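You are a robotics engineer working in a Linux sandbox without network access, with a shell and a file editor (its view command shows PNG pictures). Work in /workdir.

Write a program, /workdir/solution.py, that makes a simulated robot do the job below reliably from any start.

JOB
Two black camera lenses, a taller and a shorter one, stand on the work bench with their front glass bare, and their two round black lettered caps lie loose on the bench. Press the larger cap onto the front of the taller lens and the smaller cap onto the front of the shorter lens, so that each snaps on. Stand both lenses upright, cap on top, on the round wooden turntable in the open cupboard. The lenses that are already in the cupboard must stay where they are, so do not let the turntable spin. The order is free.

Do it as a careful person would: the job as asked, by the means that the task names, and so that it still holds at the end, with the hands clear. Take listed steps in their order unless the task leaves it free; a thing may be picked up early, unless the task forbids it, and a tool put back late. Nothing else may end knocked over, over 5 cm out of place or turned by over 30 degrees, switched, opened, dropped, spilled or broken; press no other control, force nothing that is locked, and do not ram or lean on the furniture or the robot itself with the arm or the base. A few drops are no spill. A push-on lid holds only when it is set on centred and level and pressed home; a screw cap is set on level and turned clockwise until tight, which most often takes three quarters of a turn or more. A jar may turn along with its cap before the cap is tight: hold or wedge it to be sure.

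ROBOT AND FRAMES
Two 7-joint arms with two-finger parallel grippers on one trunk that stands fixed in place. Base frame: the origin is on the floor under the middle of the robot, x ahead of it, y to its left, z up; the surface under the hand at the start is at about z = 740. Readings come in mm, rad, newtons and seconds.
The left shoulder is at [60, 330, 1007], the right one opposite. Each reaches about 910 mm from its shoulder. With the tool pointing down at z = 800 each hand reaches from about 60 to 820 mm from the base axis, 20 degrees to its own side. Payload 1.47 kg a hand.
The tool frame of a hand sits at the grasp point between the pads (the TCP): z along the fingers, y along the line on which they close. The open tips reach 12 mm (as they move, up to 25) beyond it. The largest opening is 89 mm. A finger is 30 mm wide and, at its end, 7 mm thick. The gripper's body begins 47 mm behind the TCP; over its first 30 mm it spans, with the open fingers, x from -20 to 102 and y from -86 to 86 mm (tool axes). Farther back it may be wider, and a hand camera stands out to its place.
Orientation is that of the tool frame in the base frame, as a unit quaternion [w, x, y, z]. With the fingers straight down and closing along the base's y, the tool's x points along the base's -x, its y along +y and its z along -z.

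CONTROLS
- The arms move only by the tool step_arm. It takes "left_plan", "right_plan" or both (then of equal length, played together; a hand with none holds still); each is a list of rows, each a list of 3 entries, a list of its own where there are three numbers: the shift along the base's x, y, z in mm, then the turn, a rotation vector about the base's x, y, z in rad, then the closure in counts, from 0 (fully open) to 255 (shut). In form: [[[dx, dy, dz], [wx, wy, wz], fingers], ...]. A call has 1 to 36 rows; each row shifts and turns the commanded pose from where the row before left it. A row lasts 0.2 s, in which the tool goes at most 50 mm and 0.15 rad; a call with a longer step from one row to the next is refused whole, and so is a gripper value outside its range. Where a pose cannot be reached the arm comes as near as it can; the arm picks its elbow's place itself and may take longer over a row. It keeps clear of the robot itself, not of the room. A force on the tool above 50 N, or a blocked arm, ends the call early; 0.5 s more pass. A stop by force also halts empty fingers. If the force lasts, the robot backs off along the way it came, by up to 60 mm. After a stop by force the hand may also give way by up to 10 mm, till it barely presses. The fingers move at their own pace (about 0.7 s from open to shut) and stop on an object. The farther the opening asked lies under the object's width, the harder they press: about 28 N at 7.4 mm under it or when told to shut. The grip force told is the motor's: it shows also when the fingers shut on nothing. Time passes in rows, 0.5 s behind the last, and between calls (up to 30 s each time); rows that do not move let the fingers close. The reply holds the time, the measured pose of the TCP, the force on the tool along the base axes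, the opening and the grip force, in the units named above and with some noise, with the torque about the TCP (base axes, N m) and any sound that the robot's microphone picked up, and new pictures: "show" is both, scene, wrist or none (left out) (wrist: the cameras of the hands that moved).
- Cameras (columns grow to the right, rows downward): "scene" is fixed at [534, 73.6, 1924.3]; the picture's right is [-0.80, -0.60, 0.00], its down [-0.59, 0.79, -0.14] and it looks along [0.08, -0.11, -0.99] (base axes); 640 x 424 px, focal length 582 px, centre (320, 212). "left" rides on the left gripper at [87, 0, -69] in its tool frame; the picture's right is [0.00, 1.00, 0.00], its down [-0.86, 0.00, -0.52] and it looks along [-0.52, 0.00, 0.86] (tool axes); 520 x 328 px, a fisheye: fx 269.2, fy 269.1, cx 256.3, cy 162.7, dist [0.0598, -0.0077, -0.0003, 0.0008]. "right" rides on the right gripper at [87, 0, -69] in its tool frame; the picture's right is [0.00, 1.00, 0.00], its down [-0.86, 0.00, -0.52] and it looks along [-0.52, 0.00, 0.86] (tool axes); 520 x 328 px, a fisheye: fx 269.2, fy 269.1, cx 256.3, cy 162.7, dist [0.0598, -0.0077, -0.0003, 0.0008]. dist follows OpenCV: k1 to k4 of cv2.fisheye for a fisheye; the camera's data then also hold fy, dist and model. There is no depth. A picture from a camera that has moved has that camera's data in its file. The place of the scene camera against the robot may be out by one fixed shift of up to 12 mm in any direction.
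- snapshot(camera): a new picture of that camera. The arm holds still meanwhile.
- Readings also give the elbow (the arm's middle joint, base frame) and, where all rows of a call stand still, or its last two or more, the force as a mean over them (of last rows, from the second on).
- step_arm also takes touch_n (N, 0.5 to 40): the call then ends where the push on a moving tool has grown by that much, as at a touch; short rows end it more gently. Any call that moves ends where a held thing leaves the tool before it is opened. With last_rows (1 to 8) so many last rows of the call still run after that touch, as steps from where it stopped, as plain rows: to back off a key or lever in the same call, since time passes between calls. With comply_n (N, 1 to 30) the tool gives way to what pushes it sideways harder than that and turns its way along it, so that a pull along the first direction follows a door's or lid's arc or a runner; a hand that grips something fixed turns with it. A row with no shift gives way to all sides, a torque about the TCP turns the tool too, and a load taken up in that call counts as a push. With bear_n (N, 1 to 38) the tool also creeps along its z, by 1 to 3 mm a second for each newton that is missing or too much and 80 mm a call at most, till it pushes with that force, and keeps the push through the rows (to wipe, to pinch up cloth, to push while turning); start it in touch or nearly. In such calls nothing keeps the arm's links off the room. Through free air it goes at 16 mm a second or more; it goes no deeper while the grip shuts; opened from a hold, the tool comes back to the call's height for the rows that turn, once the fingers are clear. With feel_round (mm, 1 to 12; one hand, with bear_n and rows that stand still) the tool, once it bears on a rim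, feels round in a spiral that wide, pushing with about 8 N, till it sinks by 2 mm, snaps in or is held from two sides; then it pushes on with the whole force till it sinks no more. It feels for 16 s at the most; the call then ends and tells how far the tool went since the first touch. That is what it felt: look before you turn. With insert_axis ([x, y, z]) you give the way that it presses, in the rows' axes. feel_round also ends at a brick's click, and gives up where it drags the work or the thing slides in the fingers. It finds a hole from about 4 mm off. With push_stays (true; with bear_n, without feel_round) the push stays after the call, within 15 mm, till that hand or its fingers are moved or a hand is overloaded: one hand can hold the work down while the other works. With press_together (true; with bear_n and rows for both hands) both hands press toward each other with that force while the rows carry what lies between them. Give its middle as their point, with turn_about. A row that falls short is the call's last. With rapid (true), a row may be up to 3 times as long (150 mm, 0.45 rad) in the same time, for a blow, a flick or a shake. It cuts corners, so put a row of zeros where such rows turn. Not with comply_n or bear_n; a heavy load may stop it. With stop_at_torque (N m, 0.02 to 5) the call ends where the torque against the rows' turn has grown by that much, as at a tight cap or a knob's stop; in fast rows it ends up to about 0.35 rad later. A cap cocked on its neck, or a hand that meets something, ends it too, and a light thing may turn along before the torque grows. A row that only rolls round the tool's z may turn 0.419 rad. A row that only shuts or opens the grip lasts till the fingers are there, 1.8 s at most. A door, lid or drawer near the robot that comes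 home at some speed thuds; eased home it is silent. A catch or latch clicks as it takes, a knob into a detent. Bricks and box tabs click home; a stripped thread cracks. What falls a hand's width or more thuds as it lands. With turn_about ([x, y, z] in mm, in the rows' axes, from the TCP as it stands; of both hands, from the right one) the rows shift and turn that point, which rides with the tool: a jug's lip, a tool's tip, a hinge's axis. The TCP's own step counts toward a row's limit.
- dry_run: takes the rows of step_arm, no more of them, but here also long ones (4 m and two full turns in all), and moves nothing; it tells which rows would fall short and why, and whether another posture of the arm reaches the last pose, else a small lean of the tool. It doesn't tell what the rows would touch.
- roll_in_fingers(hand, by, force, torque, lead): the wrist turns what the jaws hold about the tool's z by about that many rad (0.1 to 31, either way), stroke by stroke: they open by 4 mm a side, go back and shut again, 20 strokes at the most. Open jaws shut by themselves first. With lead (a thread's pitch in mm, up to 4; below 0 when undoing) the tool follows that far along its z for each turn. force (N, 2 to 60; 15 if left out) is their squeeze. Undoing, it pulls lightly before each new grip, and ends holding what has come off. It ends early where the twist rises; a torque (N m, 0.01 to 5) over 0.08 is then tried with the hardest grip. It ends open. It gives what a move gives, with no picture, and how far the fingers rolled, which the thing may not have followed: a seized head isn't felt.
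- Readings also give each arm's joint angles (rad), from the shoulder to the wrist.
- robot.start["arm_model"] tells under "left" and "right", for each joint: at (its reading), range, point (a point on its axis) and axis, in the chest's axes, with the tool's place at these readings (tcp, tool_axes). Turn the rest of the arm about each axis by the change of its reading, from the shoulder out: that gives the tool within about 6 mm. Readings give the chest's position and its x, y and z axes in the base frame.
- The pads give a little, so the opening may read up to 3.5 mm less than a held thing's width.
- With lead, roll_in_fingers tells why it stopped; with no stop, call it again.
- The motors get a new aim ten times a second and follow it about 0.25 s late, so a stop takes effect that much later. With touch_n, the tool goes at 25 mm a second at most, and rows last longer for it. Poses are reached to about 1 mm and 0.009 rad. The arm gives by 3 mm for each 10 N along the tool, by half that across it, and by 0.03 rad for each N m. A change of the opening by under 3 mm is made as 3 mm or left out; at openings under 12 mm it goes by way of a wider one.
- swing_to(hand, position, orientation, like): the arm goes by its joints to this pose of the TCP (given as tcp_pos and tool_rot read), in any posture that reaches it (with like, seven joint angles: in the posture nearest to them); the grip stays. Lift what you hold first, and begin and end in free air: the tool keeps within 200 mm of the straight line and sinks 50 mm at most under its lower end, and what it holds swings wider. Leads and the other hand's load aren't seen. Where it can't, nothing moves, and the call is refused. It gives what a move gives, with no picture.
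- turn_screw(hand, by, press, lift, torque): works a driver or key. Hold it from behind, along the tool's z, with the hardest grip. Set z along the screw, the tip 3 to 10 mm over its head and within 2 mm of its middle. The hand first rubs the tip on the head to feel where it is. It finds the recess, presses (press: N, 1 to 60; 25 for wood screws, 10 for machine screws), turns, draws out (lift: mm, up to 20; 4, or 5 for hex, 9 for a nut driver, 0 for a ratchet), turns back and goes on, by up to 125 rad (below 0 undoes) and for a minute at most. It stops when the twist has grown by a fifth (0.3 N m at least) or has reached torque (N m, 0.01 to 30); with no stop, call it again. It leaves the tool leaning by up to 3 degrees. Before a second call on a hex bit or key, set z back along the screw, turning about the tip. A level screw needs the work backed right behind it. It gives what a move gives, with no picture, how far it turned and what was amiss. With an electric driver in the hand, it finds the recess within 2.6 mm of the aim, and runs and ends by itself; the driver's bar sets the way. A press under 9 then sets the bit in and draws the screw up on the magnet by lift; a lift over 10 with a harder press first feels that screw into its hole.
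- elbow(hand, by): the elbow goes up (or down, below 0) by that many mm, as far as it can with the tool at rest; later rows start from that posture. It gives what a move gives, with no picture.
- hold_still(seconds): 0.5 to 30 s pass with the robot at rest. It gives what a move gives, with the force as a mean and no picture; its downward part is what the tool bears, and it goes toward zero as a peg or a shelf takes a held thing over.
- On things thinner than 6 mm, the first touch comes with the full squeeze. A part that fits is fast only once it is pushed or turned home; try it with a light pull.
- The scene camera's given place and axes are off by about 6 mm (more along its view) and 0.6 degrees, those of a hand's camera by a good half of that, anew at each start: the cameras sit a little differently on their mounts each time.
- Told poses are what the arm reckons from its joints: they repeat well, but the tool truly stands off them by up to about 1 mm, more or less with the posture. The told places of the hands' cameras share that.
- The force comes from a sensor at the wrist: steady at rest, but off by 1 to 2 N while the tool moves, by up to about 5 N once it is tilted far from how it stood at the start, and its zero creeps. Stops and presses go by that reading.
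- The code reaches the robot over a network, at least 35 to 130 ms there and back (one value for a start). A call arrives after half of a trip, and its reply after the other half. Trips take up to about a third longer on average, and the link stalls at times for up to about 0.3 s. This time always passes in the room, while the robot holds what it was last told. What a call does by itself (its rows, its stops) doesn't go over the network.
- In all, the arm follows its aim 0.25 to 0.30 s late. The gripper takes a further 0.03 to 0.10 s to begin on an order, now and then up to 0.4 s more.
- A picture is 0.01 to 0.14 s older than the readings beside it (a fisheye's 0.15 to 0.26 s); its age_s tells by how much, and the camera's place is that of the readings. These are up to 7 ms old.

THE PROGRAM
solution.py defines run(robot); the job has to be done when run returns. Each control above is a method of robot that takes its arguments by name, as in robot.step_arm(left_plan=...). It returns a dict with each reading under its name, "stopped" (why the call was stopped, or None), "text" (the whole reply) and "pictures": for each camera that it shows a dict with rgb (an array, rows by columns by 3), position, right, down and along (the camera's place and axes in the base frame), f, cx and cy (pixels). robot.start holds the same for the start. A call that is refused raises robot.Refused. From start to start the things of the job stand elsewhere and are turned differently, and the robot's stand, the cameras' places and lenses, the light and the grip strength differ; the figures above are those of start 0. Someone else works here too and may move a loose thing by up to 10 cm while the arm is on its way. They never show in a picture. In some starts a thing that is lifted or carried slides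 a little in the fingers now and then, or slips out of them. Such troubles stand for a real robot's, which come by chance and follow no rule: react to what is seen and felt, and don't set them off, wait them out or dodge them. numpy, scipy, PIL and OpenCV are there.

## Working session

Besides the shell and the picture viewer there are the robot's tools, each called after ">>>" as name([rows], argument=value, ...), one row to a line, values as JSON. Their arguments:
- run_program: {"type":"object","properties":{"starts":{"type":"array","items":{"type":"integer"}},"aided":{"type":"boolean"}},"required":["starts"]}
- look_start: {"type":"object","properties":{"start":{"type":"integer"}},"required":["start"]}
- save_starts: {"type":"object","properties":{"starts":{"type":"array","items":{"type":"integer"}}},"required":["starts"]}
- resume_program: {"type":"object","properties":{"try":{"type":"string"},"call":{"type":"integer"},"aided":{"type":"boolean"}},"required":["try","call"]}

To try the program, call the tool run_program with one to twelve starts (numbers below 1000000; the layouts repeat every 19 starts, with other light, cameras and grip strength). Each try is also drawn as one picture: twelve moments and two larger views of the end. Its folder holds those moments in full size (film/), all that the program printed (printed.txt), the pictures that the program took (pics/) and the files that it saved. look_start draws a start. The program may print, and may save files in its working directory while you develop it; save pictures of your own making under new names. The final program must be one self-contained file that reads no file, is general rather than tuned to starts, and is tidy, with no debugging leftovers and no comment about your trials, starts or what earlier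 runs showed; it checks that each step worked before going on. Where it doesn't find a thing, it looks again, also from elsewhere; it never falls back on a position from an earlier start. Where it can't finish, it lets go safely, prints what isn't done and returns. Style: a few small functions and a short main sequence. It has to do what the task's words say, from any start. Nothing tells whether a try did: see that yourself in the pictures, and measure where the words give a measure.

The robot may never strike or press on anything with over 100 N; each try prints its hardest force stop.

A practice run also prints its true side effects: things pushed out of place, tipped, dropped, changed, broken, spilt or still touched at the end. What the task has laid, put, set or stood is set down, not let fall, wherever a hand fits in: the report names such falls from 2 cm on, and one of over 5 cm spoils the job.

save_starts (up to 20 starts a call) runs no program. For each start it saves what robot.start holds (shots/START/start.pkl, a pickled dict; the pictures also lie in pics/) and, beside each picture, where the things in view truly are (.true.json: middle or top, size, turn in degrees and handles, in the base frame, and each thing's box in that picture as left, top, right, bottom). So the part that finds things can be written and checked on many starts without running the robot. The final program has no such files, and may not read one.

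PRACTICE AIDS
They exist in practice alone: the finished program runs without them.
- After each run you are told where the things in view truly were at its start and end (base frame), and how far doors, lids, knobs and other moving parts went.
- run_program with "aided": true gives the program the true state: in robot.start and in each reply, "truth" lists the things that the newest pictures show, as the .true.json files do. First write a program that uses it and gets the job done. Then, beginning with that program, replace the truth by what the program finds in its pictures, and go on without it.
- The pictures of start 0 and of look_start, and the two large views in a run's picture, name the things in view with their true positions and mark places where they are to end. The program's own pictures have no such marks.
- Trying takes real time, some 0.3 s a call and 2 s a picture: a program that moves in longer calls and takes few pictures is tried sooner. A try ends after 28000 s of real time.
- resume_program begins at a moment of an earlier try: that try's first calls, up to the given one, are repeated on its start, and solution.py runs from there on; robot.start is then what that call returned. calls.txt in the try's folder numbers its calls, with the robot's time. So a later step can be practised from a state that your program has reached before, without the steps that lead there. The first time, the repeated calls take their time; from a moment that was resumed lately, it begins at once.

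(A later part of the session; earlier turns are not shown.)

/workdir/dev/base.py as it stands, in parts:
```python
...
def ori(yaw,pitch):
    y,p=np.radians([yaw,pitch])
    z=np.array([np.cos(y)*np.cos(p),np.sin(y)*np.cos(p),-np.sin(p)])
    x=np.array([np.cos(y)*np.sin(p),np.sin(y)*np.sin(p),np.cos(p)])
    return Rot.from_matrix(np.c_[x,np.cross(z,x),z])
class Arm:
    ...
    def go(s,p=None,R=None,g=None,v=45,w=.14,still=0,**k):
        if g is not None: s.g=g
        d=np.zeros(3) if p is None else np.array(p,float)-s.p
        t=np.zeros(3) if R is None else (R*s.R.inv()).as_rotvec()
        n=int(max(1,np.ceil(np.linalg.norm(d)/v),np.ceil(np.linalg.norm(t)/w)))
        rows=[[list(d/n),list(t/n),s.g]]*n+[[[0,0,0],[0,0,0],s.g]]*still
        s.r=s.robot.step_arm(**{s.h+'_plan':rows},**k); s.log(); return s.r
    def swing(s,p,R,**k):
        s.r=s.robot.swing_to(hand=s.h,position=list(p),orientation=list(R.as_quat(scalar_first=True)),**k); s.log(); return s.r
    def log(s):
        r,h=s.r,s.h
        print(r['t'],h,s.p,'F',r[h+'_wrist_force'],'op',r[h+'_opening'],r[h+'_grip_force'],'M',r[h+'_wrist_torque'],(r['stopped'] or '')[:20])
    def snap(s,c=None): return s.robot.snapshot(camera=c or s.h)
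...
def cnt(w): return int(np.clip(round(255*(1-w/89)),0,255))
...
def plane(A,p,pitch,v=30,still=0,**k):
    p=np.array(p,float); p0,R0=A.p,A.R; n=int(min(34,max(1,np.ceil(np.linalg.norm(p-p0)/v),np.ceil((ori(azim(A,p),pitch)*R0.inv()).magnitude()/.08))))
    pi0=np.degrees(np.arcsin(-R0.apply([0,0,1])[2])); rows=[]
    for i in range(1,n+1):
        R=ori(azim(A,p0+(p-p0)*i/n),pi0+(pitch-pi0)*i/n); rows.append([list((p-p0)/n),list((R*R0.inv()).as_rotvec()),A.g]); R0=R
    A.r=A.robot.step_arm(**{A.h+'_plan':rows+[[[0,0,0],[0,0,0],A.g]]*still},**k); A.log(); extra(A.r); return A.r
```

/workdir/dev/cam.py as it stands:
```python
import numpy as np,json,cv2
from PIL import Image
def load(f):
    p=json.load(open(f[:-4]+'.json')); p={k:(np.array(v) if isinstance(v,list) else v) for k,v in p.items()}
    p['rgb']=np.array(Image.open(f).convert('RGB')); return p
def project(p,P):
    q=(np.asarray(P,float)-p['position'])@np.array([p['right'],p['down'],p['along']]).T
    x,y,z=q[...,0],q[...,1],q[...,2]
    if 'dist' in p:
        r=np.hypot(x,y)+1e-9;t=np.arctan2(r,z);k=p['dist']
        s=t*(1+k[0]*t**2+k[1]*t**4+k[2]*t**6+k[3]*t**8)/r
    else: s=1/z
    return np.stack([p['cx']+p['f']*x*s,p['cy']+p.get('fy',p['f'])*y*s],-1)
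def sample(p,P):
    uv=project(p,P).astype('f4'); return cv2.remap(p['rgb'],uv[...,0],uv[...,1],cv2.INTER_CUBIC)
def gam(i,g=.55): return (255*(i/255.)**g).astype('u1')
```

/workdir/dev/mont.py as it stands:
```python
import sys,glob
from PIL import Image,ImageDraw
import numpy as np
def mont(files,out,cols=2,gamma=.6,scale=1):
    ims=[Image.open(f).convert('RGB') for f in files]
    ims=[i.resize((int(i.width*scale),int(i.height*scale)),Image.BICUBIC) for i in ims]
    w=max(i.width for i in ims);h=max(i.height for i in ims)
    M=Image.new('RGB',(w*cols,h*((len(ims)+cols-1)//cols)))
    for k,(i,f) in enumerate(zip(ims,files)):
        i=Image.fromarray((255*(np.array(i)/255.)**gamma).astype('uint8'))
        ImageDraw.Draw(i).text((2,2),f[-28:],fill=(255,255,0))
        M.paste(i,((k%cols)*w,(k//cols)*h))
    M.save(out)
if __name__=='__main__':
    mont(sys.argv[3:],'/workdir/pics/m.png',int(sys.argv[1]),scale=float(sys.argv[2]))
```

>>> resume_program(try="runs/007_start1", call=133, aided=true)

```text
start 1: the program ran to its end; ended at 266 s after 52 calls; force stops 0; side effects: none; picture: runs/009_start1/film.png
truly, at the start (base frame, mm): ultra-wide lens middle [530.0, -20.0, 771.0], turned -90.0 degrees; wide-angle lens middle [530.0, 120.0, 792.0], turned -90.0 degrees; turntable platter top [991.0, 1.0, 983.0], turned -90.0 degrees; cupboard wing latch middle [540.0, -345.0, 1172.0], turned to 90.0 degrees (shut 0.0, open 90.0)
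truly, at the end (base frame, mm): ultra-wide lens middle [903.0, -47.0, 1014.0], turned -105.0 degrees; wide-angle lens middle [907.0, 63.0, 1035.0], turned -83.0 degrees; turntable platter top [991.0, 1.0, 983.0], turned -83.0 degrees; cupboard wing latch middle [540.0, -345.0, 1172.0], turned to 90.0 degrees (shut 0.0, open 90.0); right cupboard door middle [646.0, -255.0, 990.0], turned to 128.0 degrees (shut 0.0, open 128.0); left cupboard door middle [773.0, 389.0, 990.0], turned to 0.0 degrees (shut 0.0, open 125.0); camera battery middle [506.0, -391.0, 750.0], turned -70.0 degrees; red card case lid middle [594.0, -395.0, 754.0], turned to -0.0 degrees (shut 0.0, open 125.0); camera power dial middle [674.0, -452.0, 815.0], turned to 0.0 degrees (shut 0.0, open 45.0); clear uv filter middle [545.0, 445.0, 743.0], turned -80.0 degrees; camera lens cap middle [612.0, -488.0, 772.0], turned -90.0 degrees; small lens hood middle [515.0, -535.0, 757.0], turned -80.0 degrees; compact camera middle [655.0, -491.0, 775.0], turned -90.0 degrees; shoulder strap middle [870.0, 307.0, 986.0]; dark nd filter middle [665.0, 455.0, 743.0], turned -110.0 degrees; dust brush middle [500.0, 630.0, 756.0], turned -78.0 degrees
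truly, parts that move: cupboard wing latch turns from 0 (shut) to 90 (open) degrees: 90 at the start, 90 to 90 on the way, 90 at the end; ultra-wide lens focus ring turns from 0 (shut) to 120 (open) degrees: 0 at the start, 0 to 0 on the way, 0 at the end; wide-angle lens focus ring turns from 0 (shut) to 120 (open) degrees: 0 at the start, 0 to 0 on the way, 0 at the end; right cupboard door turns from 0 (shut) to 128 (open) degrees: 128 at the start, 128 to 128 on the way, 128 at the end; red card case lid turns from 0 (shut) to 125 (open) degrees: -0 at the start, -0 to -0 on the way, -0 at the end; left cupboard door turns from 0 (shut) to 125 (open) degrees: 0 at the start, 0 to 0 on the way, 0 at the end; portrait lens focus ring turns from 0 (shut) to 120 (open) degrees: 0 at the start, 0 to 0 on the way, 0 at the end; wooden turntable turns from 0 (shut) to 360 (open) degrees: -0 at the start, -0 to 6.6 on the way, 6.6 at the end
 left [ 700.1   19.1 1075.2] F [0.8, 1.2, -0.9] op 88.8 0.1 q [0.433, 0.55, 0.03, 1.953, 0.017, -0.927, -0.031] 
219.4 left [491.2 138.9 915.2] F [0.5, 0.7, -0.6] op 88.8 0.2 q [0.387, 0.305, 0.03, 2.841, 0.0, -1.229, -0.007] 
222.2 left [508.8 131.2 865. ] F [0.6, 1.0, -1.1] op 88.8 0.1 q [0.387, 0.562, 0.028, 2.71, -0.002, -1.354, -0.016] 
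225.5 left [526.5 124.3 805.4] F [0.8, 1.0, -0.7] op 88.8 0.1 q [0.391, 0.819, 0.028, 2.539, 0.007, -1.44, -0.019] 
227.1 left [526.6 124.2 805.7] F [0.7, 1.3, -0.6] op 72.0 27.5 q [0.391, 0.817, 0.028, 2.539, 0.007, -1.44, -0.019] 
    T wide-angle lens [533.0, 121.0, 792.0] 0 [744.0, 839.0] -89.0
229.2 left [527.3 123.5 824.6] F [0.4, 1.0, -4.4] op 72.0 27.7 q [0.387, 0.737, 0.026, 2.578, -0.005, -1.393, -0.019] 
    T wide-angle lens [534.0, 120.0, 811.0] 0 [763.0, 858.0] -90.0
232.1 left [ 700.7   20.3 1056.2] F [0.4, 0.8, -5.2] op 72.0 27.4 q [0.407, 0.382, 0.056, 1.981, 0.024, -0.438, -0.038] 
238.8 left [ 850.8    9.8 1056.9] F [0.4, 0.7, -4.6] op 72.0 28.1 q [0.382, 0.855, 0.012, 1.199, 0.038, -0.138, -0.044] 
243.1 left [ 899.8   63.4 1058.3] F [0.6, 1.2, -4.4] op 72.0 28.1 q [0.321, 1.004, -0.021, 0.929, 0.049, -0.01, -0.033] 
    T wide-angle lens [907.0, 61.0, 1044.0] 0 [997.0, 1092.0] -83.0
246.6 left [ 899.8   64.8 1049.2] F [0.2, 1.1, -2.8] op 72.0 28.4 q [0.316, 1.009, -0.012, 0.944, 0.047, -0.031, -0.037] stopped in row 14 (l
    >> stopped in row 14 (left hand): the force on the tool changed by as much as was asked; the commanded pose now lies on the row's line, as far along as the tool got
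    T wide-angle lens [907.0, 63.0, 1035.0] 0 [988.0, 1082.0] -83.0
248.3 left [ 899.8   64.8 1049.1] F [0.6, 0.9, -0.6] op 82.4 0.1 q [0.316, 1.011, -0.012, 0.942, 0.047, -0.031, -0.037] 
    T wide-angle lens [907.0, 63.0, 1035.0] 0 [988.0, 1082.0] -83.0
251.8 left [ 852.8   80.3 1048.2] F [0.8, 0.7, -0.9] op 82.4 0.1 q [0.307, 0.777, 0.007, 1.361, 0.045, -0.22, -0.047] 
259.1 left [ 699.5   21.1 1075.7] F [0.6, 1.2, -0.5] op 82.4 0.0 q [0.431, 0.347, 0.038, 1.974, 0.065, -0.408, -0.068] 
261.1 left [ 700.3   19.5 1074.9] F [0.8, 1.6, -0.7] op 82.4 0.0 q [0.389, 0.557, 0.077, 1.951, -0.002, -0.934, -0.037] 
    T wide-angle lens [907.0, 63.0, 1035.0] 0 [988.0, 1082.0] -83.0
263.6 left [ 479.7  130.3 1049.6] F [0.3, 0.7, -0.9] op 82.4 0.0 q [0.367, -0.386, 0.052, 2.876, -0.065, -0.532, 0.063] 
265.6 left [ 450.4  329.3 1099.8] F [0.7, 0.4, -0.6] op 82.4 0.1 q [0.002, -0.925, -0.003, 3.021, -0.005, -0.145, 0.007]
```

```bash
cd /workdir; d=$(ls -d runs/* | tail -1); sed -n 12,32p $d/printed.txt | cut -c1-135;  python3 dev/mont.py 3 .8 $(ls $d/pics/*right.png | tail -4 | sed -n '2,4p') $(ls $d/pics/*left.png | tail -4| sed -n '2,4p')
```

```text
183.3 right [ 700.1   20.2 1034.7] F [-2.1, -1.1, -2.2] op 68.8 27.7 q [0.531, 0.438, -0.066, 1.885, -0.14, -0.311, 0.145] 
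190.0 right [ 849.7   10.3 1035. ] F [-1.7, -1.2, -2.1] op 68.8 27.4 q [0.382, 0.899, 0.021, 1.117, -0.131, -0.007, 0.115] 
193.2 right [ 887.6  -36.3 1034.4] F [-1.9, -1.4, -1.9] op 68.8 27.9 q [0.312, 1.002, 0.038, 0.942, -0.122, 0.054, 0.087] 
    T ultra-wide lens [893.0, -34.0, 1023.0] 0 [996.0, 1049.0] -103.0
196.5 right [ 886.4  -36.8 1025.5] F [-1.9, -1.0, -0.5] op 68.8 27.8 q [0.311, 1.002, 0.042, 0.963, -0.12, 0.042, 0.087] stopped in row
    >> stopped in row 13 (right hand): the force on the tool changed by as much as was asked; the commanded pose now lies on the row's 
    T ultra-wide lens [892.0, -34.0, 1014.0] 0 [987.0, 1040.0] -103.0
198.2 right [ 886.4  -36.9 1025.4] F [-1.7, -1.1, 1.0] op 82.0 0.0 q [0.311, 1.002, 0.042, 0.962, -0.12, 0.042, 0.087] 
    T ultra-wide lens [892.0, -34.0, 1014.0] 0 [988.0, 1040.0] -103.0
200.5 right [ 860.1  -45.3 1026.1] F [0.5, -0.2, 0.8] op 81.6 0.1 q [0.311, 0.857, 0.028, 1.211, -0.127, -0.054, 0.099] stopped in row 
    >> stopped in row 4 (right hand): the force on the tool changed by as much as was asked; the commanded pose now lies on the row's l
201.7 right [ 854.9  -41.3 1028.4] F [0.9, 0.5, 1.2] op 81.6 0.0 q [0.316, 0.838, 0.03, 1.237, -0.129, -0.059, 0.099] stopped in row 1 
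    >> stopped in row 1 (right hand): the force on the tool changed by as much as was asked; the commanded pose now lies on the row's l
203.9 right [ 698.9   17.6 1074.6] F [-2.1, -1.5, 0.3] op 82.0 0.0 q [0.606, 0.606, -0.134, 1.876, 0.014, -0.915, 0.073] 
    T ultra-wide lens [892.0, -34.0, 1014.0] 0 [988.0, 1040.0] -103.0
207.2 right [ 480.9 -129.3 1050.7] F [-1.9, -1.1, 0.7] op 82.0 0.0 q [0.564, -0.38, -0.091, 2.871, 0.072, -0.541, -0.08] 
209.2 right [ 449.5 -330.2 1099.5] F [-1.5, -1.1, 1.5] op 82.0 0.2 q [0.021, -0.927, 0.059, 3.014, 0.253, -0.134, -0.183] 
213.5 left [ 490.8  140.3 1004.6] F [0.7, 0.9, -0.7] op 88.8 0.0 q [0.412, -0.141, 0.0, 2.892, -0.007, -0.833, 0.005] 
216.3 left [ 700.1   19.1 1075.2] F [0.8, 1.2, -0.9] op 88.8 0.1 q [0.433, 0.55, 0.03, 1.953, 0.017, -0.927, -0.031] 
219.4 left [491.2 138.9 915.2] F [0.5, 0.7, -0.6] op 88.8 0.2 q [0.387, 0.305, 0.03, 2.841, 0.0, -1.229, -0.007] 
222.2 left [508.8 131.2 865. ] F [0.6, 1.0, -1.1] op 88.8 0.1 q [0.387, 0.562, 0.028, 2.71, -0.002, -1.354, -0.016] 
```

View /workdir/pics/m.png

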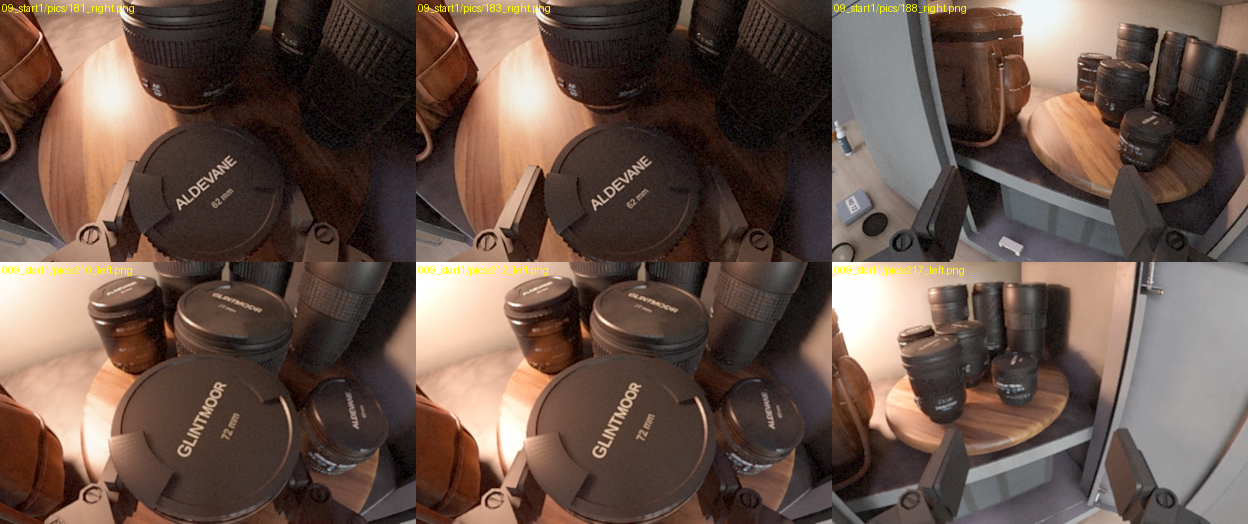

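```bash
cd /workdir; cat dev/base.py > solution.py; cat >> solution.py <<'E'
def run(robot):
    L,R=Arm(robot,'left'),Arm(robot,'right')
    R.go([250,-430,1280])
    L.swing([600,50,1450],ori(-27,0),like=[.4,0,0,2,0,0,0])
    for g in [0,cnt(80),cnt(70)]:
        L.go(g=g,still=3); L.snap('scene'); print(L.p,L.R.as_quat())
    L.go(None,L.R*Rot.from_rotvec([0,0,np.pi/2]),still=3); L.snap('scene'); print(L.p,L.R.as_quat())
    L.go(L.p+[130,-66,-100],still=3); L.snap('scene'); print(L.p,L.R.as_quat())
    L.go(L.p-[230,-116,0],L.R*Rot.from_rotvec([0,0,-np.pi/2]))
    plane(L,[520,60,1100],20)
    for p,pi in [([780,40,1070],20),([830,30,1050],20),([860,20,1050],20),([700,-60,1060],10),([700,100,1060],10)]:
        plane(L,p,pi,still=2); L.snap()
E
```

```text
(no output)
```

>>> run_program(starts=[0])

```text
start 0: the program ran to its end; ended at 35 s after 24 calls; force stops 0; side effects: none; picture: runs/010_start0/film.png
truly, at the start (base frame, mm): ultra-wide lens middle [530.0, -20.0, 771.0], turned -90.0 degrees; wide-angle lens middle [619.0, 135.0, 792.0], turned -96.0 degrees; turntable platter top [991.0, 1.0, 983.0], turned -90.0 degrees; cupboard wing latch middle [540.0, -345.0, 1172.0], turned to 90.0 degrees (shut 0.0, open 90.0)
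truly, at the end (base frame, mm): ultra-wide lens middle [530.0, -20.0, 771.0], turned -90.0 degrees; wide-angle lens middle [619.0, 135.0, 792.0], turned -96.0 degrees; turntable platter top [991.0, 1.0, 983.0], turned -90.0 degrees; wide-angle lens focus ring middle [619.0, 135.0, 804.0], turned to 0.0 degrees (shut 0.0, open 120.0); shoulder strap middle [870.0, 307.0, 986.0]; portrait lens focus ring middle [990.0, 15.0, 1059.0], turned to 0.0 degrees (shut 0.0, open 120.0); portrait lens middle [990.0, 15.0, 1034.0], turned -90.0 degrees; portrait lens front cap middle [990.0, 15.0, 1082.0], turned -90.0 degrees; left cupboard door middle [773.0, 389.0, 990.0], turned to 0.0 degrees (shut 0.0, open 125.0); rear lens cap middle [990.0, 15.0, 990.0], turned -90.0 degrees; leather camera bag middle [935.0, 307.0, 1041.0], turned -90.0 degrees; reportage lens middle [900.0, 200.0, 1281.0], turned -90.0 degrees; wooden turntable middle [991.0, 1.0, 973.0], turned to -0.0 degrees (shut 0.0, open 360.0); cupboard wing latch middle [540.0, -345.0, 1172.0], turned to 90.0 degrees (shut 0.0, open 90.0); reportage lens focus ring middle [900.0, 200.0, 1294.0], turned to 0.0 degrees (shut 0.0, open 120.0); rear lens cap middle [619.0, 135.0, 747.0], turned -96.0 degrees
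truly, parts that move: cupboard wing latch turns from 0 (shut) to 90 (open) degrees: 90 at the start, 90 to 90 on the way, 90 at the end; reportage lens focus ring turns from 0 (shut) to 120 (open) degrees: 0 at the start, 0 to 0 on the way, 0 at the end; portrait lens focus ring turns from 0 (shut) to 120 (open) degrees: 0 at the start, 0 to 0 on the way, 0 at the end; telephoto lens focus ring turns from 0 (shut) to 120 (open) degrees: 0 at the start, 0 to 0 on the way, 0 at the end; right cupboard door turns from 0 (shut) to 128 (open) degrees: 128 at the start, 128 to 128 on the way, 128 at the end; telephoto lens aperture ring turns from 0 (shut) to 51 (open) degrees: 0 at the start, 0 to 0 on the way, 0 at the end; wide-angle lens focus ring turns from 0 (shut) to 120 (open) degrees: 0 at the start, 0 to 0 on the way, 0 at the end; ultra-wide lens focus ring turns from 0 (shut) to 120 (open) degrees: 0 at the start, 0 to 0 on the way, 0 at the end
2.2 right [ 250.9 -430.1 1280. ] F [0.4, 0.5, 0.0] op 89.0 0.0 M [-0.05, 0.03, 0.0] 
7.2 left [ 599.7   49.6 1449.6] F [0.3, 0.2, -0.3] op 89.0 0.1 M [-0.04, -0.03, -0.02] 
8.6 left [ 599.6   49.6 1449.6] F [0.3, 0.3, -0.1] op 89.0 0.0 M [-0.02, -0.01, -0.04] 
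[ 599.6   49.6 1449.6] [ 0.69 -0.16  0.69  0.16]
10.4 left [ 599.6   49.6 1449.6] F [0.4, 0.2, 0.1] op 80.0 0.0 M [-0.01, 0.01, -0.03] 
[ 599.6   49.6 1449.6] [ 0.69 -0.16  0.69  0.16]
12.2 left [ 599.6   49.6 1449.6] F [0.2, 0.0, -0.2] op 70.1 0.0 M [-0.04, -0.02, 0.01] 
[ 599.6   49.6 1449.6] [ 0.69 -0.16  0.69  0.16]
16.0 left [ 600.2   50.6 1450.3] F [-0.1, 0.4, 0.1] op 70.1 0.1 M [-0.01, 0.01, -0.02] 
[ 600.2   50.6 1450.3] [-0.37  0.6  -0.6   0.37]
18.2 left [ 729.7  -15.6 1349.5] F [0.3, 0.1, -0.3] op 70.1 0.0 M [-0.04, -0.04, -0.01] 
[ 729.7  -15.6 1349.5] [-0.37  0.6  -0.6   0.37]
21.4 left [ 499.2  100.4 1349.3] F [0.3, 0.3, -0.5] op 70.1 0.0 M [-0.04, -0.06, -0.04] 
23.9 left [ 520.2   59.5 1100.3] F [0.2, 0.3, -0.3] op 70.1 0.0 M [-0.04, -0.03, -0.02] 
26.7 left [ 780.1   40.1 1070.1] F [0.3, 0.4, -0.3] op 70.1 0.0 M [-0.05, -0.03, -0.04] 
28.3 left [ 830.8   30.1 1049.6] F [0.1, 0.2, 0.2] op 70.1 0.2 M [-0.02, 0.02, -0.01] 
29.9 left [ 859.6   20.1 1049.9] F [0.3, 0.2, -0.1] op 70.1 0.1 M [-0.03, -0.01, -0.01] 
32.3 left [ 699.8  -59.9 1060.5] F [0.3, 0.4, -0.1] op 70.1 0.1 M [-0.04, -0.01, -0.05] 
34.7 left [ 699.4  100.2 1060. ] F [0.3, 0.6, -0.2] op 70.1 0.1 M [-0.05, -0.03, -0.08]
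```

```bash
cd /workdir; d=$(ls -d runs/* | tail -1); cat > dev/t1.py <<E
from cam import *
from base import *
import glob
fs=sorted(glob.glob('/workdir/$d/pics/*scene.png'))[1:]
out=[]
for k in [0,2,3]:
    p=load(fs[k]); R=ori(-27,0)
    Y,Z=np.meshgrid(np.arange(-110,110,.5),np.arange(40,-180,-.5))
    im=gam(sample(p,np.array([600,50,1450])+np.stack([Y*0,Y,Z],-1)@R.as_matrix().T))
    for y in range(-100,110,20):
        for z in range(-160,40,20): cv2.circle(im,(2*(y+110),2*(40-z)),1,(0,255,0) if y and z else (255,0,0),-1)
    out.append(im)
top=np.hstack(out); out=[]
fs=sorted(glob.glob('/workdir/$d/pics/*left.png'))[1:]
for k in [0,1,3]:
    p=load(fs[k])
    Y,X=np.meshgrid(np.arange(240,-200,-1.),np.arange(1160,720,-1.))
    im=gam(sample(p,np.stack([X,Y,X*0+983],-1)))
    for y in range(-200,240,50):
        for x in range(750,1160,50): cv2.circle(im,(240-y,1160-x),1,(0,255,0) if y and x!=900 else (255,0,0),-1)
    cv2.ellipse(im,(239,169),(150,150),0,0,360,(0,200,255))
    out.append(im)
Image.fromarray(np.vstack([top,np.hstack(out)])).save('/workdir/pics/m.png')
E
cd dev; python3 t1.py
```

```text
(no output)
```

View /workdir/pics/m.png

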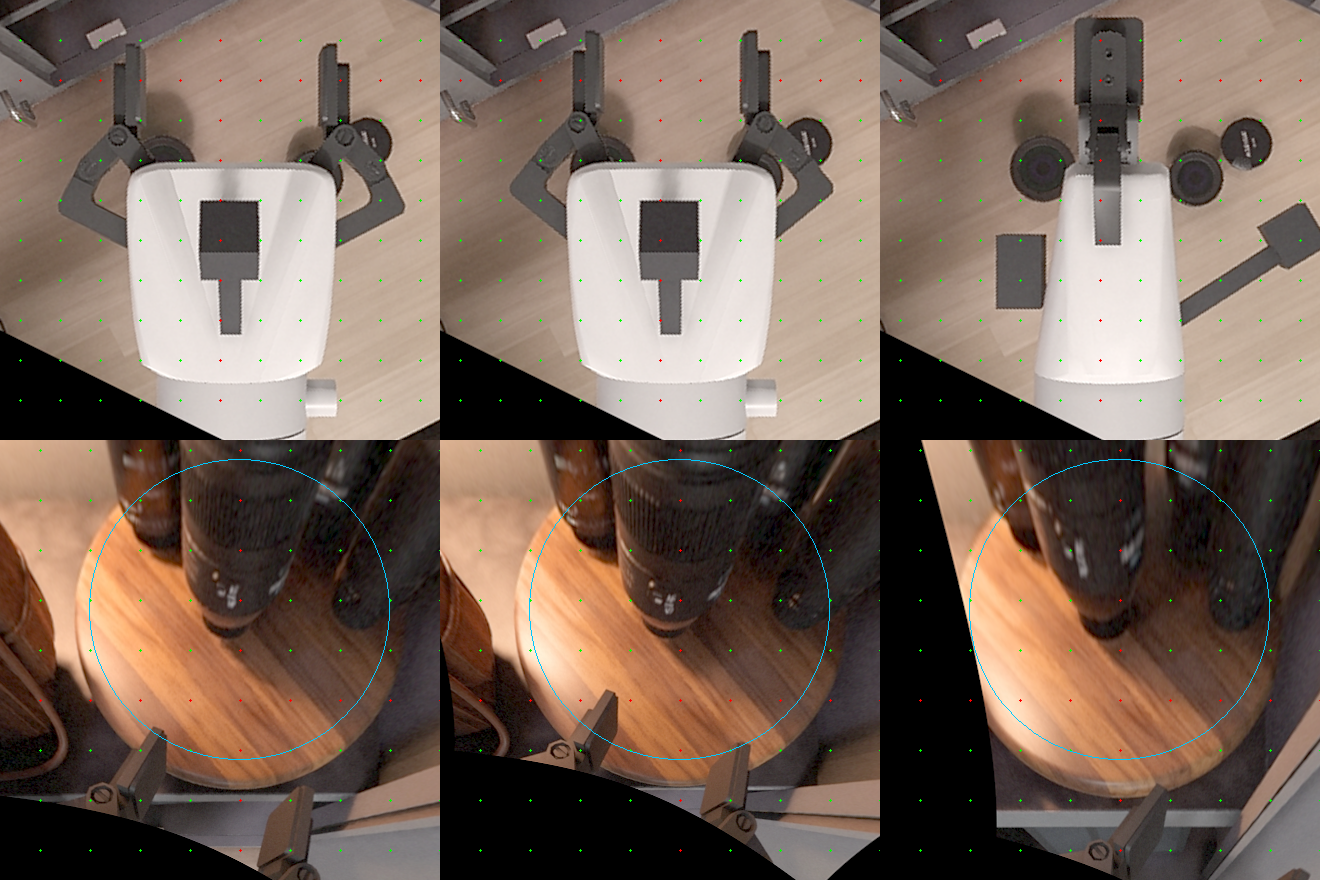

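```bash
cd /workdir; cat dev/base.py > solution.py;  sed -i "s/'M',r\[h+'_wrist_torque'\]/'q',r[h+'_joint angles']/; s/A.log(); extra(A.r); return/return/" solution.py; cat >> solution.py <<'E'
def run(robot):
    L,R=Arm(robot,'left'),Arm(robot,'right')
    R.go([250,-430,1280])
    L.swing([600,50,1050],ori(-27.4,20),like=[.48,.1,0,2.4,0,-.7,0]); L.g=cnt(80)
    plane(L,[750,30,1048],20)
    for x in [810,840,865,890]:
        plane(L,[x,55,1048],20); plane(L,[x,125,1048],20,v=2,touch_n=2.5); L.log(); plane(L,[x,55,1048],20)
    for x in [870,850,830]:
        plane(L,[x,55,1048],20); plane(L,[x,55,1110],20,v=2,touch_n=2.5); L.log(); plane(L,[x,55,1048],20)
    plane(L,[800,-20,1030],24); plane(L,[860,-60,1030],24)
    for x in [866,872,878,882]: plane(L,[x,-66,1030],24,v=3); L.log(); print(np.linalg.norm(L.p-[60,330,1007]))
    plane(L,[700,30,1050],20); plane(L,[450,130,1050],20); plane(L,[450,400,1100],20)
    R.swing([600,-50,1050],ori(27.4,24),like=[.48,.1,0,2.4,0,-.7,0]); R.g=cnt(80)
    plane(R,[750,10,1027],24)
    for x in [810,830,850,870]:
        plane(R,[x,-10,1027],24); plane(R,[x,-75,1027],24,v=2,touch_n=2.5); R.log(); plane(R,[x,-10,1027],24)
    plane(R,[750,10,1027],24)
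E
```

```text
(no output)
```

>>> run_program(starts=[0], aided=true)

```text
start 0: the program ran to its end; ended at 120 s after 48 calls; force stops 0; side effects: none; picture: runs/011_start0/film.png
truly, at the start (base frame, mm): ultra-wide lens middle [530.0, -20.0, 771.0], turned -90.0 degrees; wide-angle lens middle [619.0, 135.0, 792.0], turned -96.0 degrees; turntable platter top [991.0, 1.0, 983.0], turned -90.0 degrees; cupboard wing latch middle [540.0, -345.0, 1172.0], turned to 90.0 degrees (shut 0.0, open 90.0)
truly, at the end (base frame, mm): ultra-wide lens middle [530.0, -20.0, 771.0], turned -90.0 degrees; wide-angle lens middle [619.0, 135.0, 792.0], turned -96.0 degrees; turntable platter top [991.0, 1.0, 983.0], turned -90.0 degrees; portrait lens focus switch middle [949.0, 29.0, 1030.0], slid to 0.0 (shut 0.0, open 5.0); portrait lens middle [990.0, 15.0, 1034.0], turned -90.0 degrees; portrait lens focus ring middle [990.0, 15.0, 1059.0], turned to 0.0 degrees (shut 0.0, open 120.0); rear lens cap middle [990.0, 15.0, 990.0], turned -90.0 degrees; portrait lens front cap middle [990.0, 15.0, 1082.0], turned -90.0 degrees; wooden turntable middle [991.0, 1.0, 973.0], turned to -0.0 degrees (shut 0.0, open 360.0); nylon gear bag middle [936.0, 42.0, 821.0]; telephoto lens aperture ring middle [998.0, -114.0, 1004.0], turned to 0.0 degrees (shut 0.0, open 51.0); rear lens cap middle [998.0, -114.0, 990.0], turned -90.0 degrees; telephoto lens middle [999.0, -114.0, 1063.0], turned -90.0 degrees; telephoto lens focus ring middle [999.0, -114.0, 1080.0], turned to 0.0 degrees (shut 0.0, open 120.0); right cupboard door middle [646.0, -255.0, 990.0], turned to 128.0 degrees (shut 0.0, open 128.0); wide-angle lens focus ring middle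 [619.0, 135.0, 804.0], turned to 0.0 degrees (shut 0.0, open 120.0)
truly, parts that move: cupboard wing latch turns from 0 (shut) to 90 (open) degrees: 90 at the start, 90 to 90 on the way, 90 at the end; wide-angle lens focus ring turns from 0 (shut) to 120 (open) degrees: 0 at the start, 0 to 0 on the way, 0 at the end; ultra-wide lens focus ring turns from 0 (shut) to 120 (open) degrees: 0 at the start, 0 to 0 on the way, 0 at the end; ultra-wide lens aperture ring turns from 0 (shut) to 51 (open) degrees: 0 at the start, 0 to 0 on the way, 0 at the end; right cupboard door turns from 0 (shut) to 128 (open) degrees: 128 at the start, 128 to 128 on the way, 128 at the end; left cupboard door turns from 0 (shut) to 125 (open) degrees: 0 at the start, 0 to 0 on the way, -0 at the end; portrait lens focus ring turns from 0 (shut) to 120 (open) degrees: 0 at the start, 0 to 0 on the way, 0 at the end; wooden turntable turns from 0 (shut) to 360 (open) degrees: -0 at the start, -0 to -0 on the way, -0 at the end
2.2 right [ 250.9 -430.1 1280. ] F [0.4, 0.5, 0.0] op 89.0 0.0 q [0.949, -0.81, -0.447, 1.538, -0.435, 2.313, -2.817] 
6.1 left [ 600.    49.6 1049.4] F [0.1, 0.2, -0.1] op 89.0 0.1 q [0.424, 0.112, 0.065, 2.393, 0.026, -0.581, -0.026] 
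15.9 left [ 809.4  112.  1047.9] F [-0.3, 0.1, 0.0] op 80.0 0.1 q [0.302, 0.602, -0.017, 1.66, 0.031, -0.344, -0.014] stopped in row 30 (l
25.9 left [ 839.3  110.  1047.9] F [0.8, -0.2, 0.0] op 79.7 0.0 q [0.279, 0.7, -0.002, 1.497, 0.017, -0.283, -0.021] stopped in row 30 (l
36.8 left [ 865.1  124.7 1048.5] F [-0.3, 0.0, 0.1] op 80.0 0.0 q [0.265, 0.775, -0.016, 1.363, 0.028, -0.218, -0.012] 
46.6 left [ 889.1  122.5 1048.1] F [0.0, 0.0, 0.1] op 80.0 0.0 q [0.248, 0.873, 0.0, 1.189, 0.017, -0.136, -0.021] stopped in row 34 (l
55.3 left [ 870.1   54.8 1093. ] F [0.2, 0.3, -0.4] op 80.0 0.1 q [0.33, 0.831, -0.002, 1.134, 0.017, -0.044, -0.01] stopped in row 26 (l
60.8 left [ 849.9   54.9 1074. ] F [0.5, 0.1, -0.5] op 80.0 0.1 q [0.339, 0.764, 0.0, 1.304, 0.017, -0.148, -0.012] stopped in row 15 (l
65.5 left [ 829.6   55.6 1067.1] F [0.5, 0.6, -0.3] op 80.0 0.0 q [0.346, 0.698, 0.0, 1.438, 0.014, -0.216, -0.016] stopped in row 11 (l
72.5 left [ 865.9  -65.8 1029.1] F [0.2, 0.3, 0.0] op 80.0 0.1 q [0.463, 1.175, -0.016, 0.653, 0.014, 0.164, -0.002] 
898.120737985712
73.9 left [ 871.6  -65.6 1030. ] F [0.0, 0.4, -0.2] op 80.0 0.0 q [0.457, 1.337, -0.021, 0.351, 0.03, 0.302, -0.01] 
903.1738038716579
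74.8 left [ 871.6  -65.6 1029.7] F [0.1, 0.5, -0.2] op 80.0 0.0 q [0.457, 1.335, -0.021, 0.353, 0.03, 0.3, -0.01] 
903.1662139384977
76.0 left [ 872.3  -64.9 1029.6] F [0.2, 0.4, -0.2] op 80.0 0.0 q [0.457, 1.323, -0.017, 0.379, 0.03, 0.288, -0.012] 
903.4866130718262
88.3 right [ 599.8  -50.2 1050. ] F [0.4, -0.3, 0.3] op 89.0 0.1 q [0.52, 0.073, -0.047, 2.379, -0.017, -0.464, 0.019] 
95.6 right [ 809.7  -32.  1026.1] F [1.4, 0.4, 0.0] op 79.7 0.1 q [0.384, 0.696, -0.016, 1.506, -0.042, -0.209, 0.049] stopped in row 14 (r
103.0 right [ 829.2  -38.1 1027. ] F [0.3, 1.0, -0.2] op 79.7 0.1 q [0.374, 0.754, -0.023, 1.408, -0.04, -0.171, 0.047] stopped in row 18 (r
109.8 right [ 849.3  -38.4 1027.1] F [0.4, 0.5, 0.1] op 79.7 0.0 q [0.354, 0.827, -0.009, 1.281, -0.037, -0.12, 0.045] stopped in row 18 (r
117.0 right [ 869.3  -50.3 1027.7] F [0.2, 0.0, 0.4] op 80.0 0.0 q [0.319, 0.892, 0.014, 1.166, -0.038, -0.07, 0.026] stopped in row 23 (r
```

```bash
cd /workdir
cat > dev/vis.py <<'E'
import cv2, numpy as np
from scipy.optimize import least_squares
from scipy.ndimage import map_coordinates
class View:
    def __init__(self, pic, mount):
        self.pic, self.mount = pic, mount
        self.axes = np.array([pic["right"], pic["down"], pic["along"]])
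        self.red = cv2.GaussianBlur(pic["rgb"][..., 0].astype(np.float32), (0, 0), 0.7)
        self.free = np.zeros(self.red.shape, np.float32); self.free[3:-3,3:-3]=1
        cv2.fillPoly(self.free,[np.array([[20,328],[125,200],[175,200],[175,328]]),np.array([[500,328],[395,200],[340,200],[340,328]])],0)
    def project(self, points, mount=None):
        p, m = self.pic, self.mount if mount is None else mount
        q = (points - p["position"]) @ self.axes.T - m[:3]
        q = q + np.cross(m[3:6], q)
        r = np.hypot(q[..., 0], q[..., 1]) + 1e-9
        t = np.arctan2(r, q[..., 2])
        s = t * np.polyval([*p["dist"][::-1], 1], t * t) / r
        return q[..., :2] * s[..., None] * [p["f"], p["fy"]] + [p["cx"], p["cy"]]
def sample(img, uv): return map_coordinates(img, [uv[..., 1], uv[..., 0]], order=1)
A = np.linspace(0, 2*np.pi, 90, endpoint=False); U = np.c_[np.cos(A), np.sin(A), 0*A]
def edges(view, rings, centre, mount, reach):
    pts = np.concatenate([U*r + [0,0,z] for r,z in rings])
    uv = view.project(centre+pts, mount)
    idx = cv2.convexHull(uv.astype(np.float32), returnPoints=False)[:,0]
    idx = idx[sample(view.free, uv[idx])>.9]
    if not len(idx): return idx,np.zeros((0,2)),np.zeros((0,2))
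    pts, uv = pts[idx], uv[idx]
    tan = view.project(centre+pts+np.cross([0,0,.01],pts), mount)-uv
    n = np.c_[tan[:,1],-tan[:,0]]; n/=np.linalg.norm(n,axis=1)[:,None]
    n *= np.sign(((uv-view.project(centre+pts*[0,0,1],mount))*n).sum(1))[:,None]
    s = np.arange(-reach-.5, reach+.51, .25)
    prof = sample(view.red, uv[:,None]+s[:,None]*n[:,None])
    d = prof[:,4:]-prof[:,:-4]; d=cv2.GaussianBlur(d,(9,1),2)
    k = d.argmax(1); ok=(d.max(1)>3)&(k>0)&(k<d.shape[1]-1)
    return idx[ok], (uv+s[k+2,None]*n)[ok], n[ok]
E
cat > dev/t3.py <<'E'
from vis import *
from cam import load,gam,Image
import glob
np.set_printoptions(precision=2,suppress=True,linewidth=200)
fs=sorted(glob.glob('/workdir/runs/004_start1/pics/*left.png'))[1:]
V=[View(load(f),np.zeros(6)) for f in fs]
M={'tall':([530,120],[(39,99),(39,90),(35.5,74),(35.5,54),(34.5,20),(26.5,0)]),'short':([530,-20],[(32.5,57),(33.5,52),(33.5,42),(32,26),(30,16),(26.5,0)]),'L':([331,80],[(37,7.5),(37,3)]),'S':([351,-100],[(32,7.5),(32,3)])}
x0=np.concatenate([np.zeros(7)]+[np.r_[c,np.ravel(r)] for c,r in M.values()])
sig=np.concatenate([[3,3,3,.006,.006,.006,.5]]+[np.r_[.3,.3,np.tile([1,2],len(r))] for c,r in M.values()])
def un(x):
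    o=7;out=[]
    for c,r in M.values(): out.append((np.r_[x[o:o+2],740],x[o+2:o+2+2*len(r)].reshape(-1,2))); o+=2+2*len(r)
    return out
x=x0.copy()
for reach in [9,5,3,2.5,2.5]:
    E=[(v,j,*edges(v,r,c,x[:6],reach)) for v in V for j,(c,r) in enumerate(un(x))]
    def res(x):
        T=un(x); P=[c+np.concatenate([U*a+[0,0,z] for a,z in r]) for c,r in T]
        return [((v.project(P[j][i],x[:6])-e)*n).sum(1)+x[6] for v,j,i,e,n in E]
    s=least_squares(lambda x:np.r_[np.concatenate(res(x)),(x-x0)/sig*.4],x,loss='cauchy',f_scale=.5,x_scale=sig); x=s.x
print(x[:3],np.degrees(x[3:6]),x[6]); 
for j,(c,r) in enumerate(un(x)):
    rr=np.concatenate([a for a,e in zip(res(x),E) if e[1]==j]); ii=np.concatenate([e[2] for e in E if e[1]==j])//90
    print(c,r.ravel(),np.median(abs(rr)),np.bincount(ii))
out=[]
for k in [0,3,5,6,8,11]:
    im=gam(cv2.resize(V[k].pic['rgb'],None,fx=2,fy=2,interpolation=cv2.INTER_CUBIC))
    for (v,j,i,e,n),r in zip(E,res(x)):
        if v is V[k]:
            for p,a in zip(e,r): cv2.circle(im,tuple((p*2+.5).round().astype(int)),1,(0,255,0) if abs(a)<.7 else (255,0,0),-1)
    out.append(im[100:540,300:740])
Image.fromarray(np.vstack([np.hstack(out[:3]),np.hstack(out[3:])])).resize((990,660)).save('/workdir/pics/m.png')
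E
cd dev; time python3 t3.py
```

```text
[-0.77 -1.5  -2.26] [ 0.22 -0.26 -0.08] -0.4649215694406114
[529.9  119.71 740.  ] [37.87 99.   38.82 90.68 35.5  74.   35.5  54.   34.55 22.59 25.92  1.63] 0.2017436660525657 [364  69   0   0 137  74]
[529.95 -19.96 740.  ] [32.55 57.16 34.63 49.47 34.69 45.13 32.27 32.01 30.   16.   28.27  4.25] 0.18989441676424618 [372 124  95  35   0 121]
[331.07  80.02 740.  ] [37.99  7.33 37.73  3.1 ] 0.29478274655749165 [256 217]
[351.3  -99.85 740.  ] [32.96  7.29 32.18  2.8 ] 0.2070373197055912 [250 233]
real	0m12.254s
user	0m20.242s
sys	0m0.261s
```

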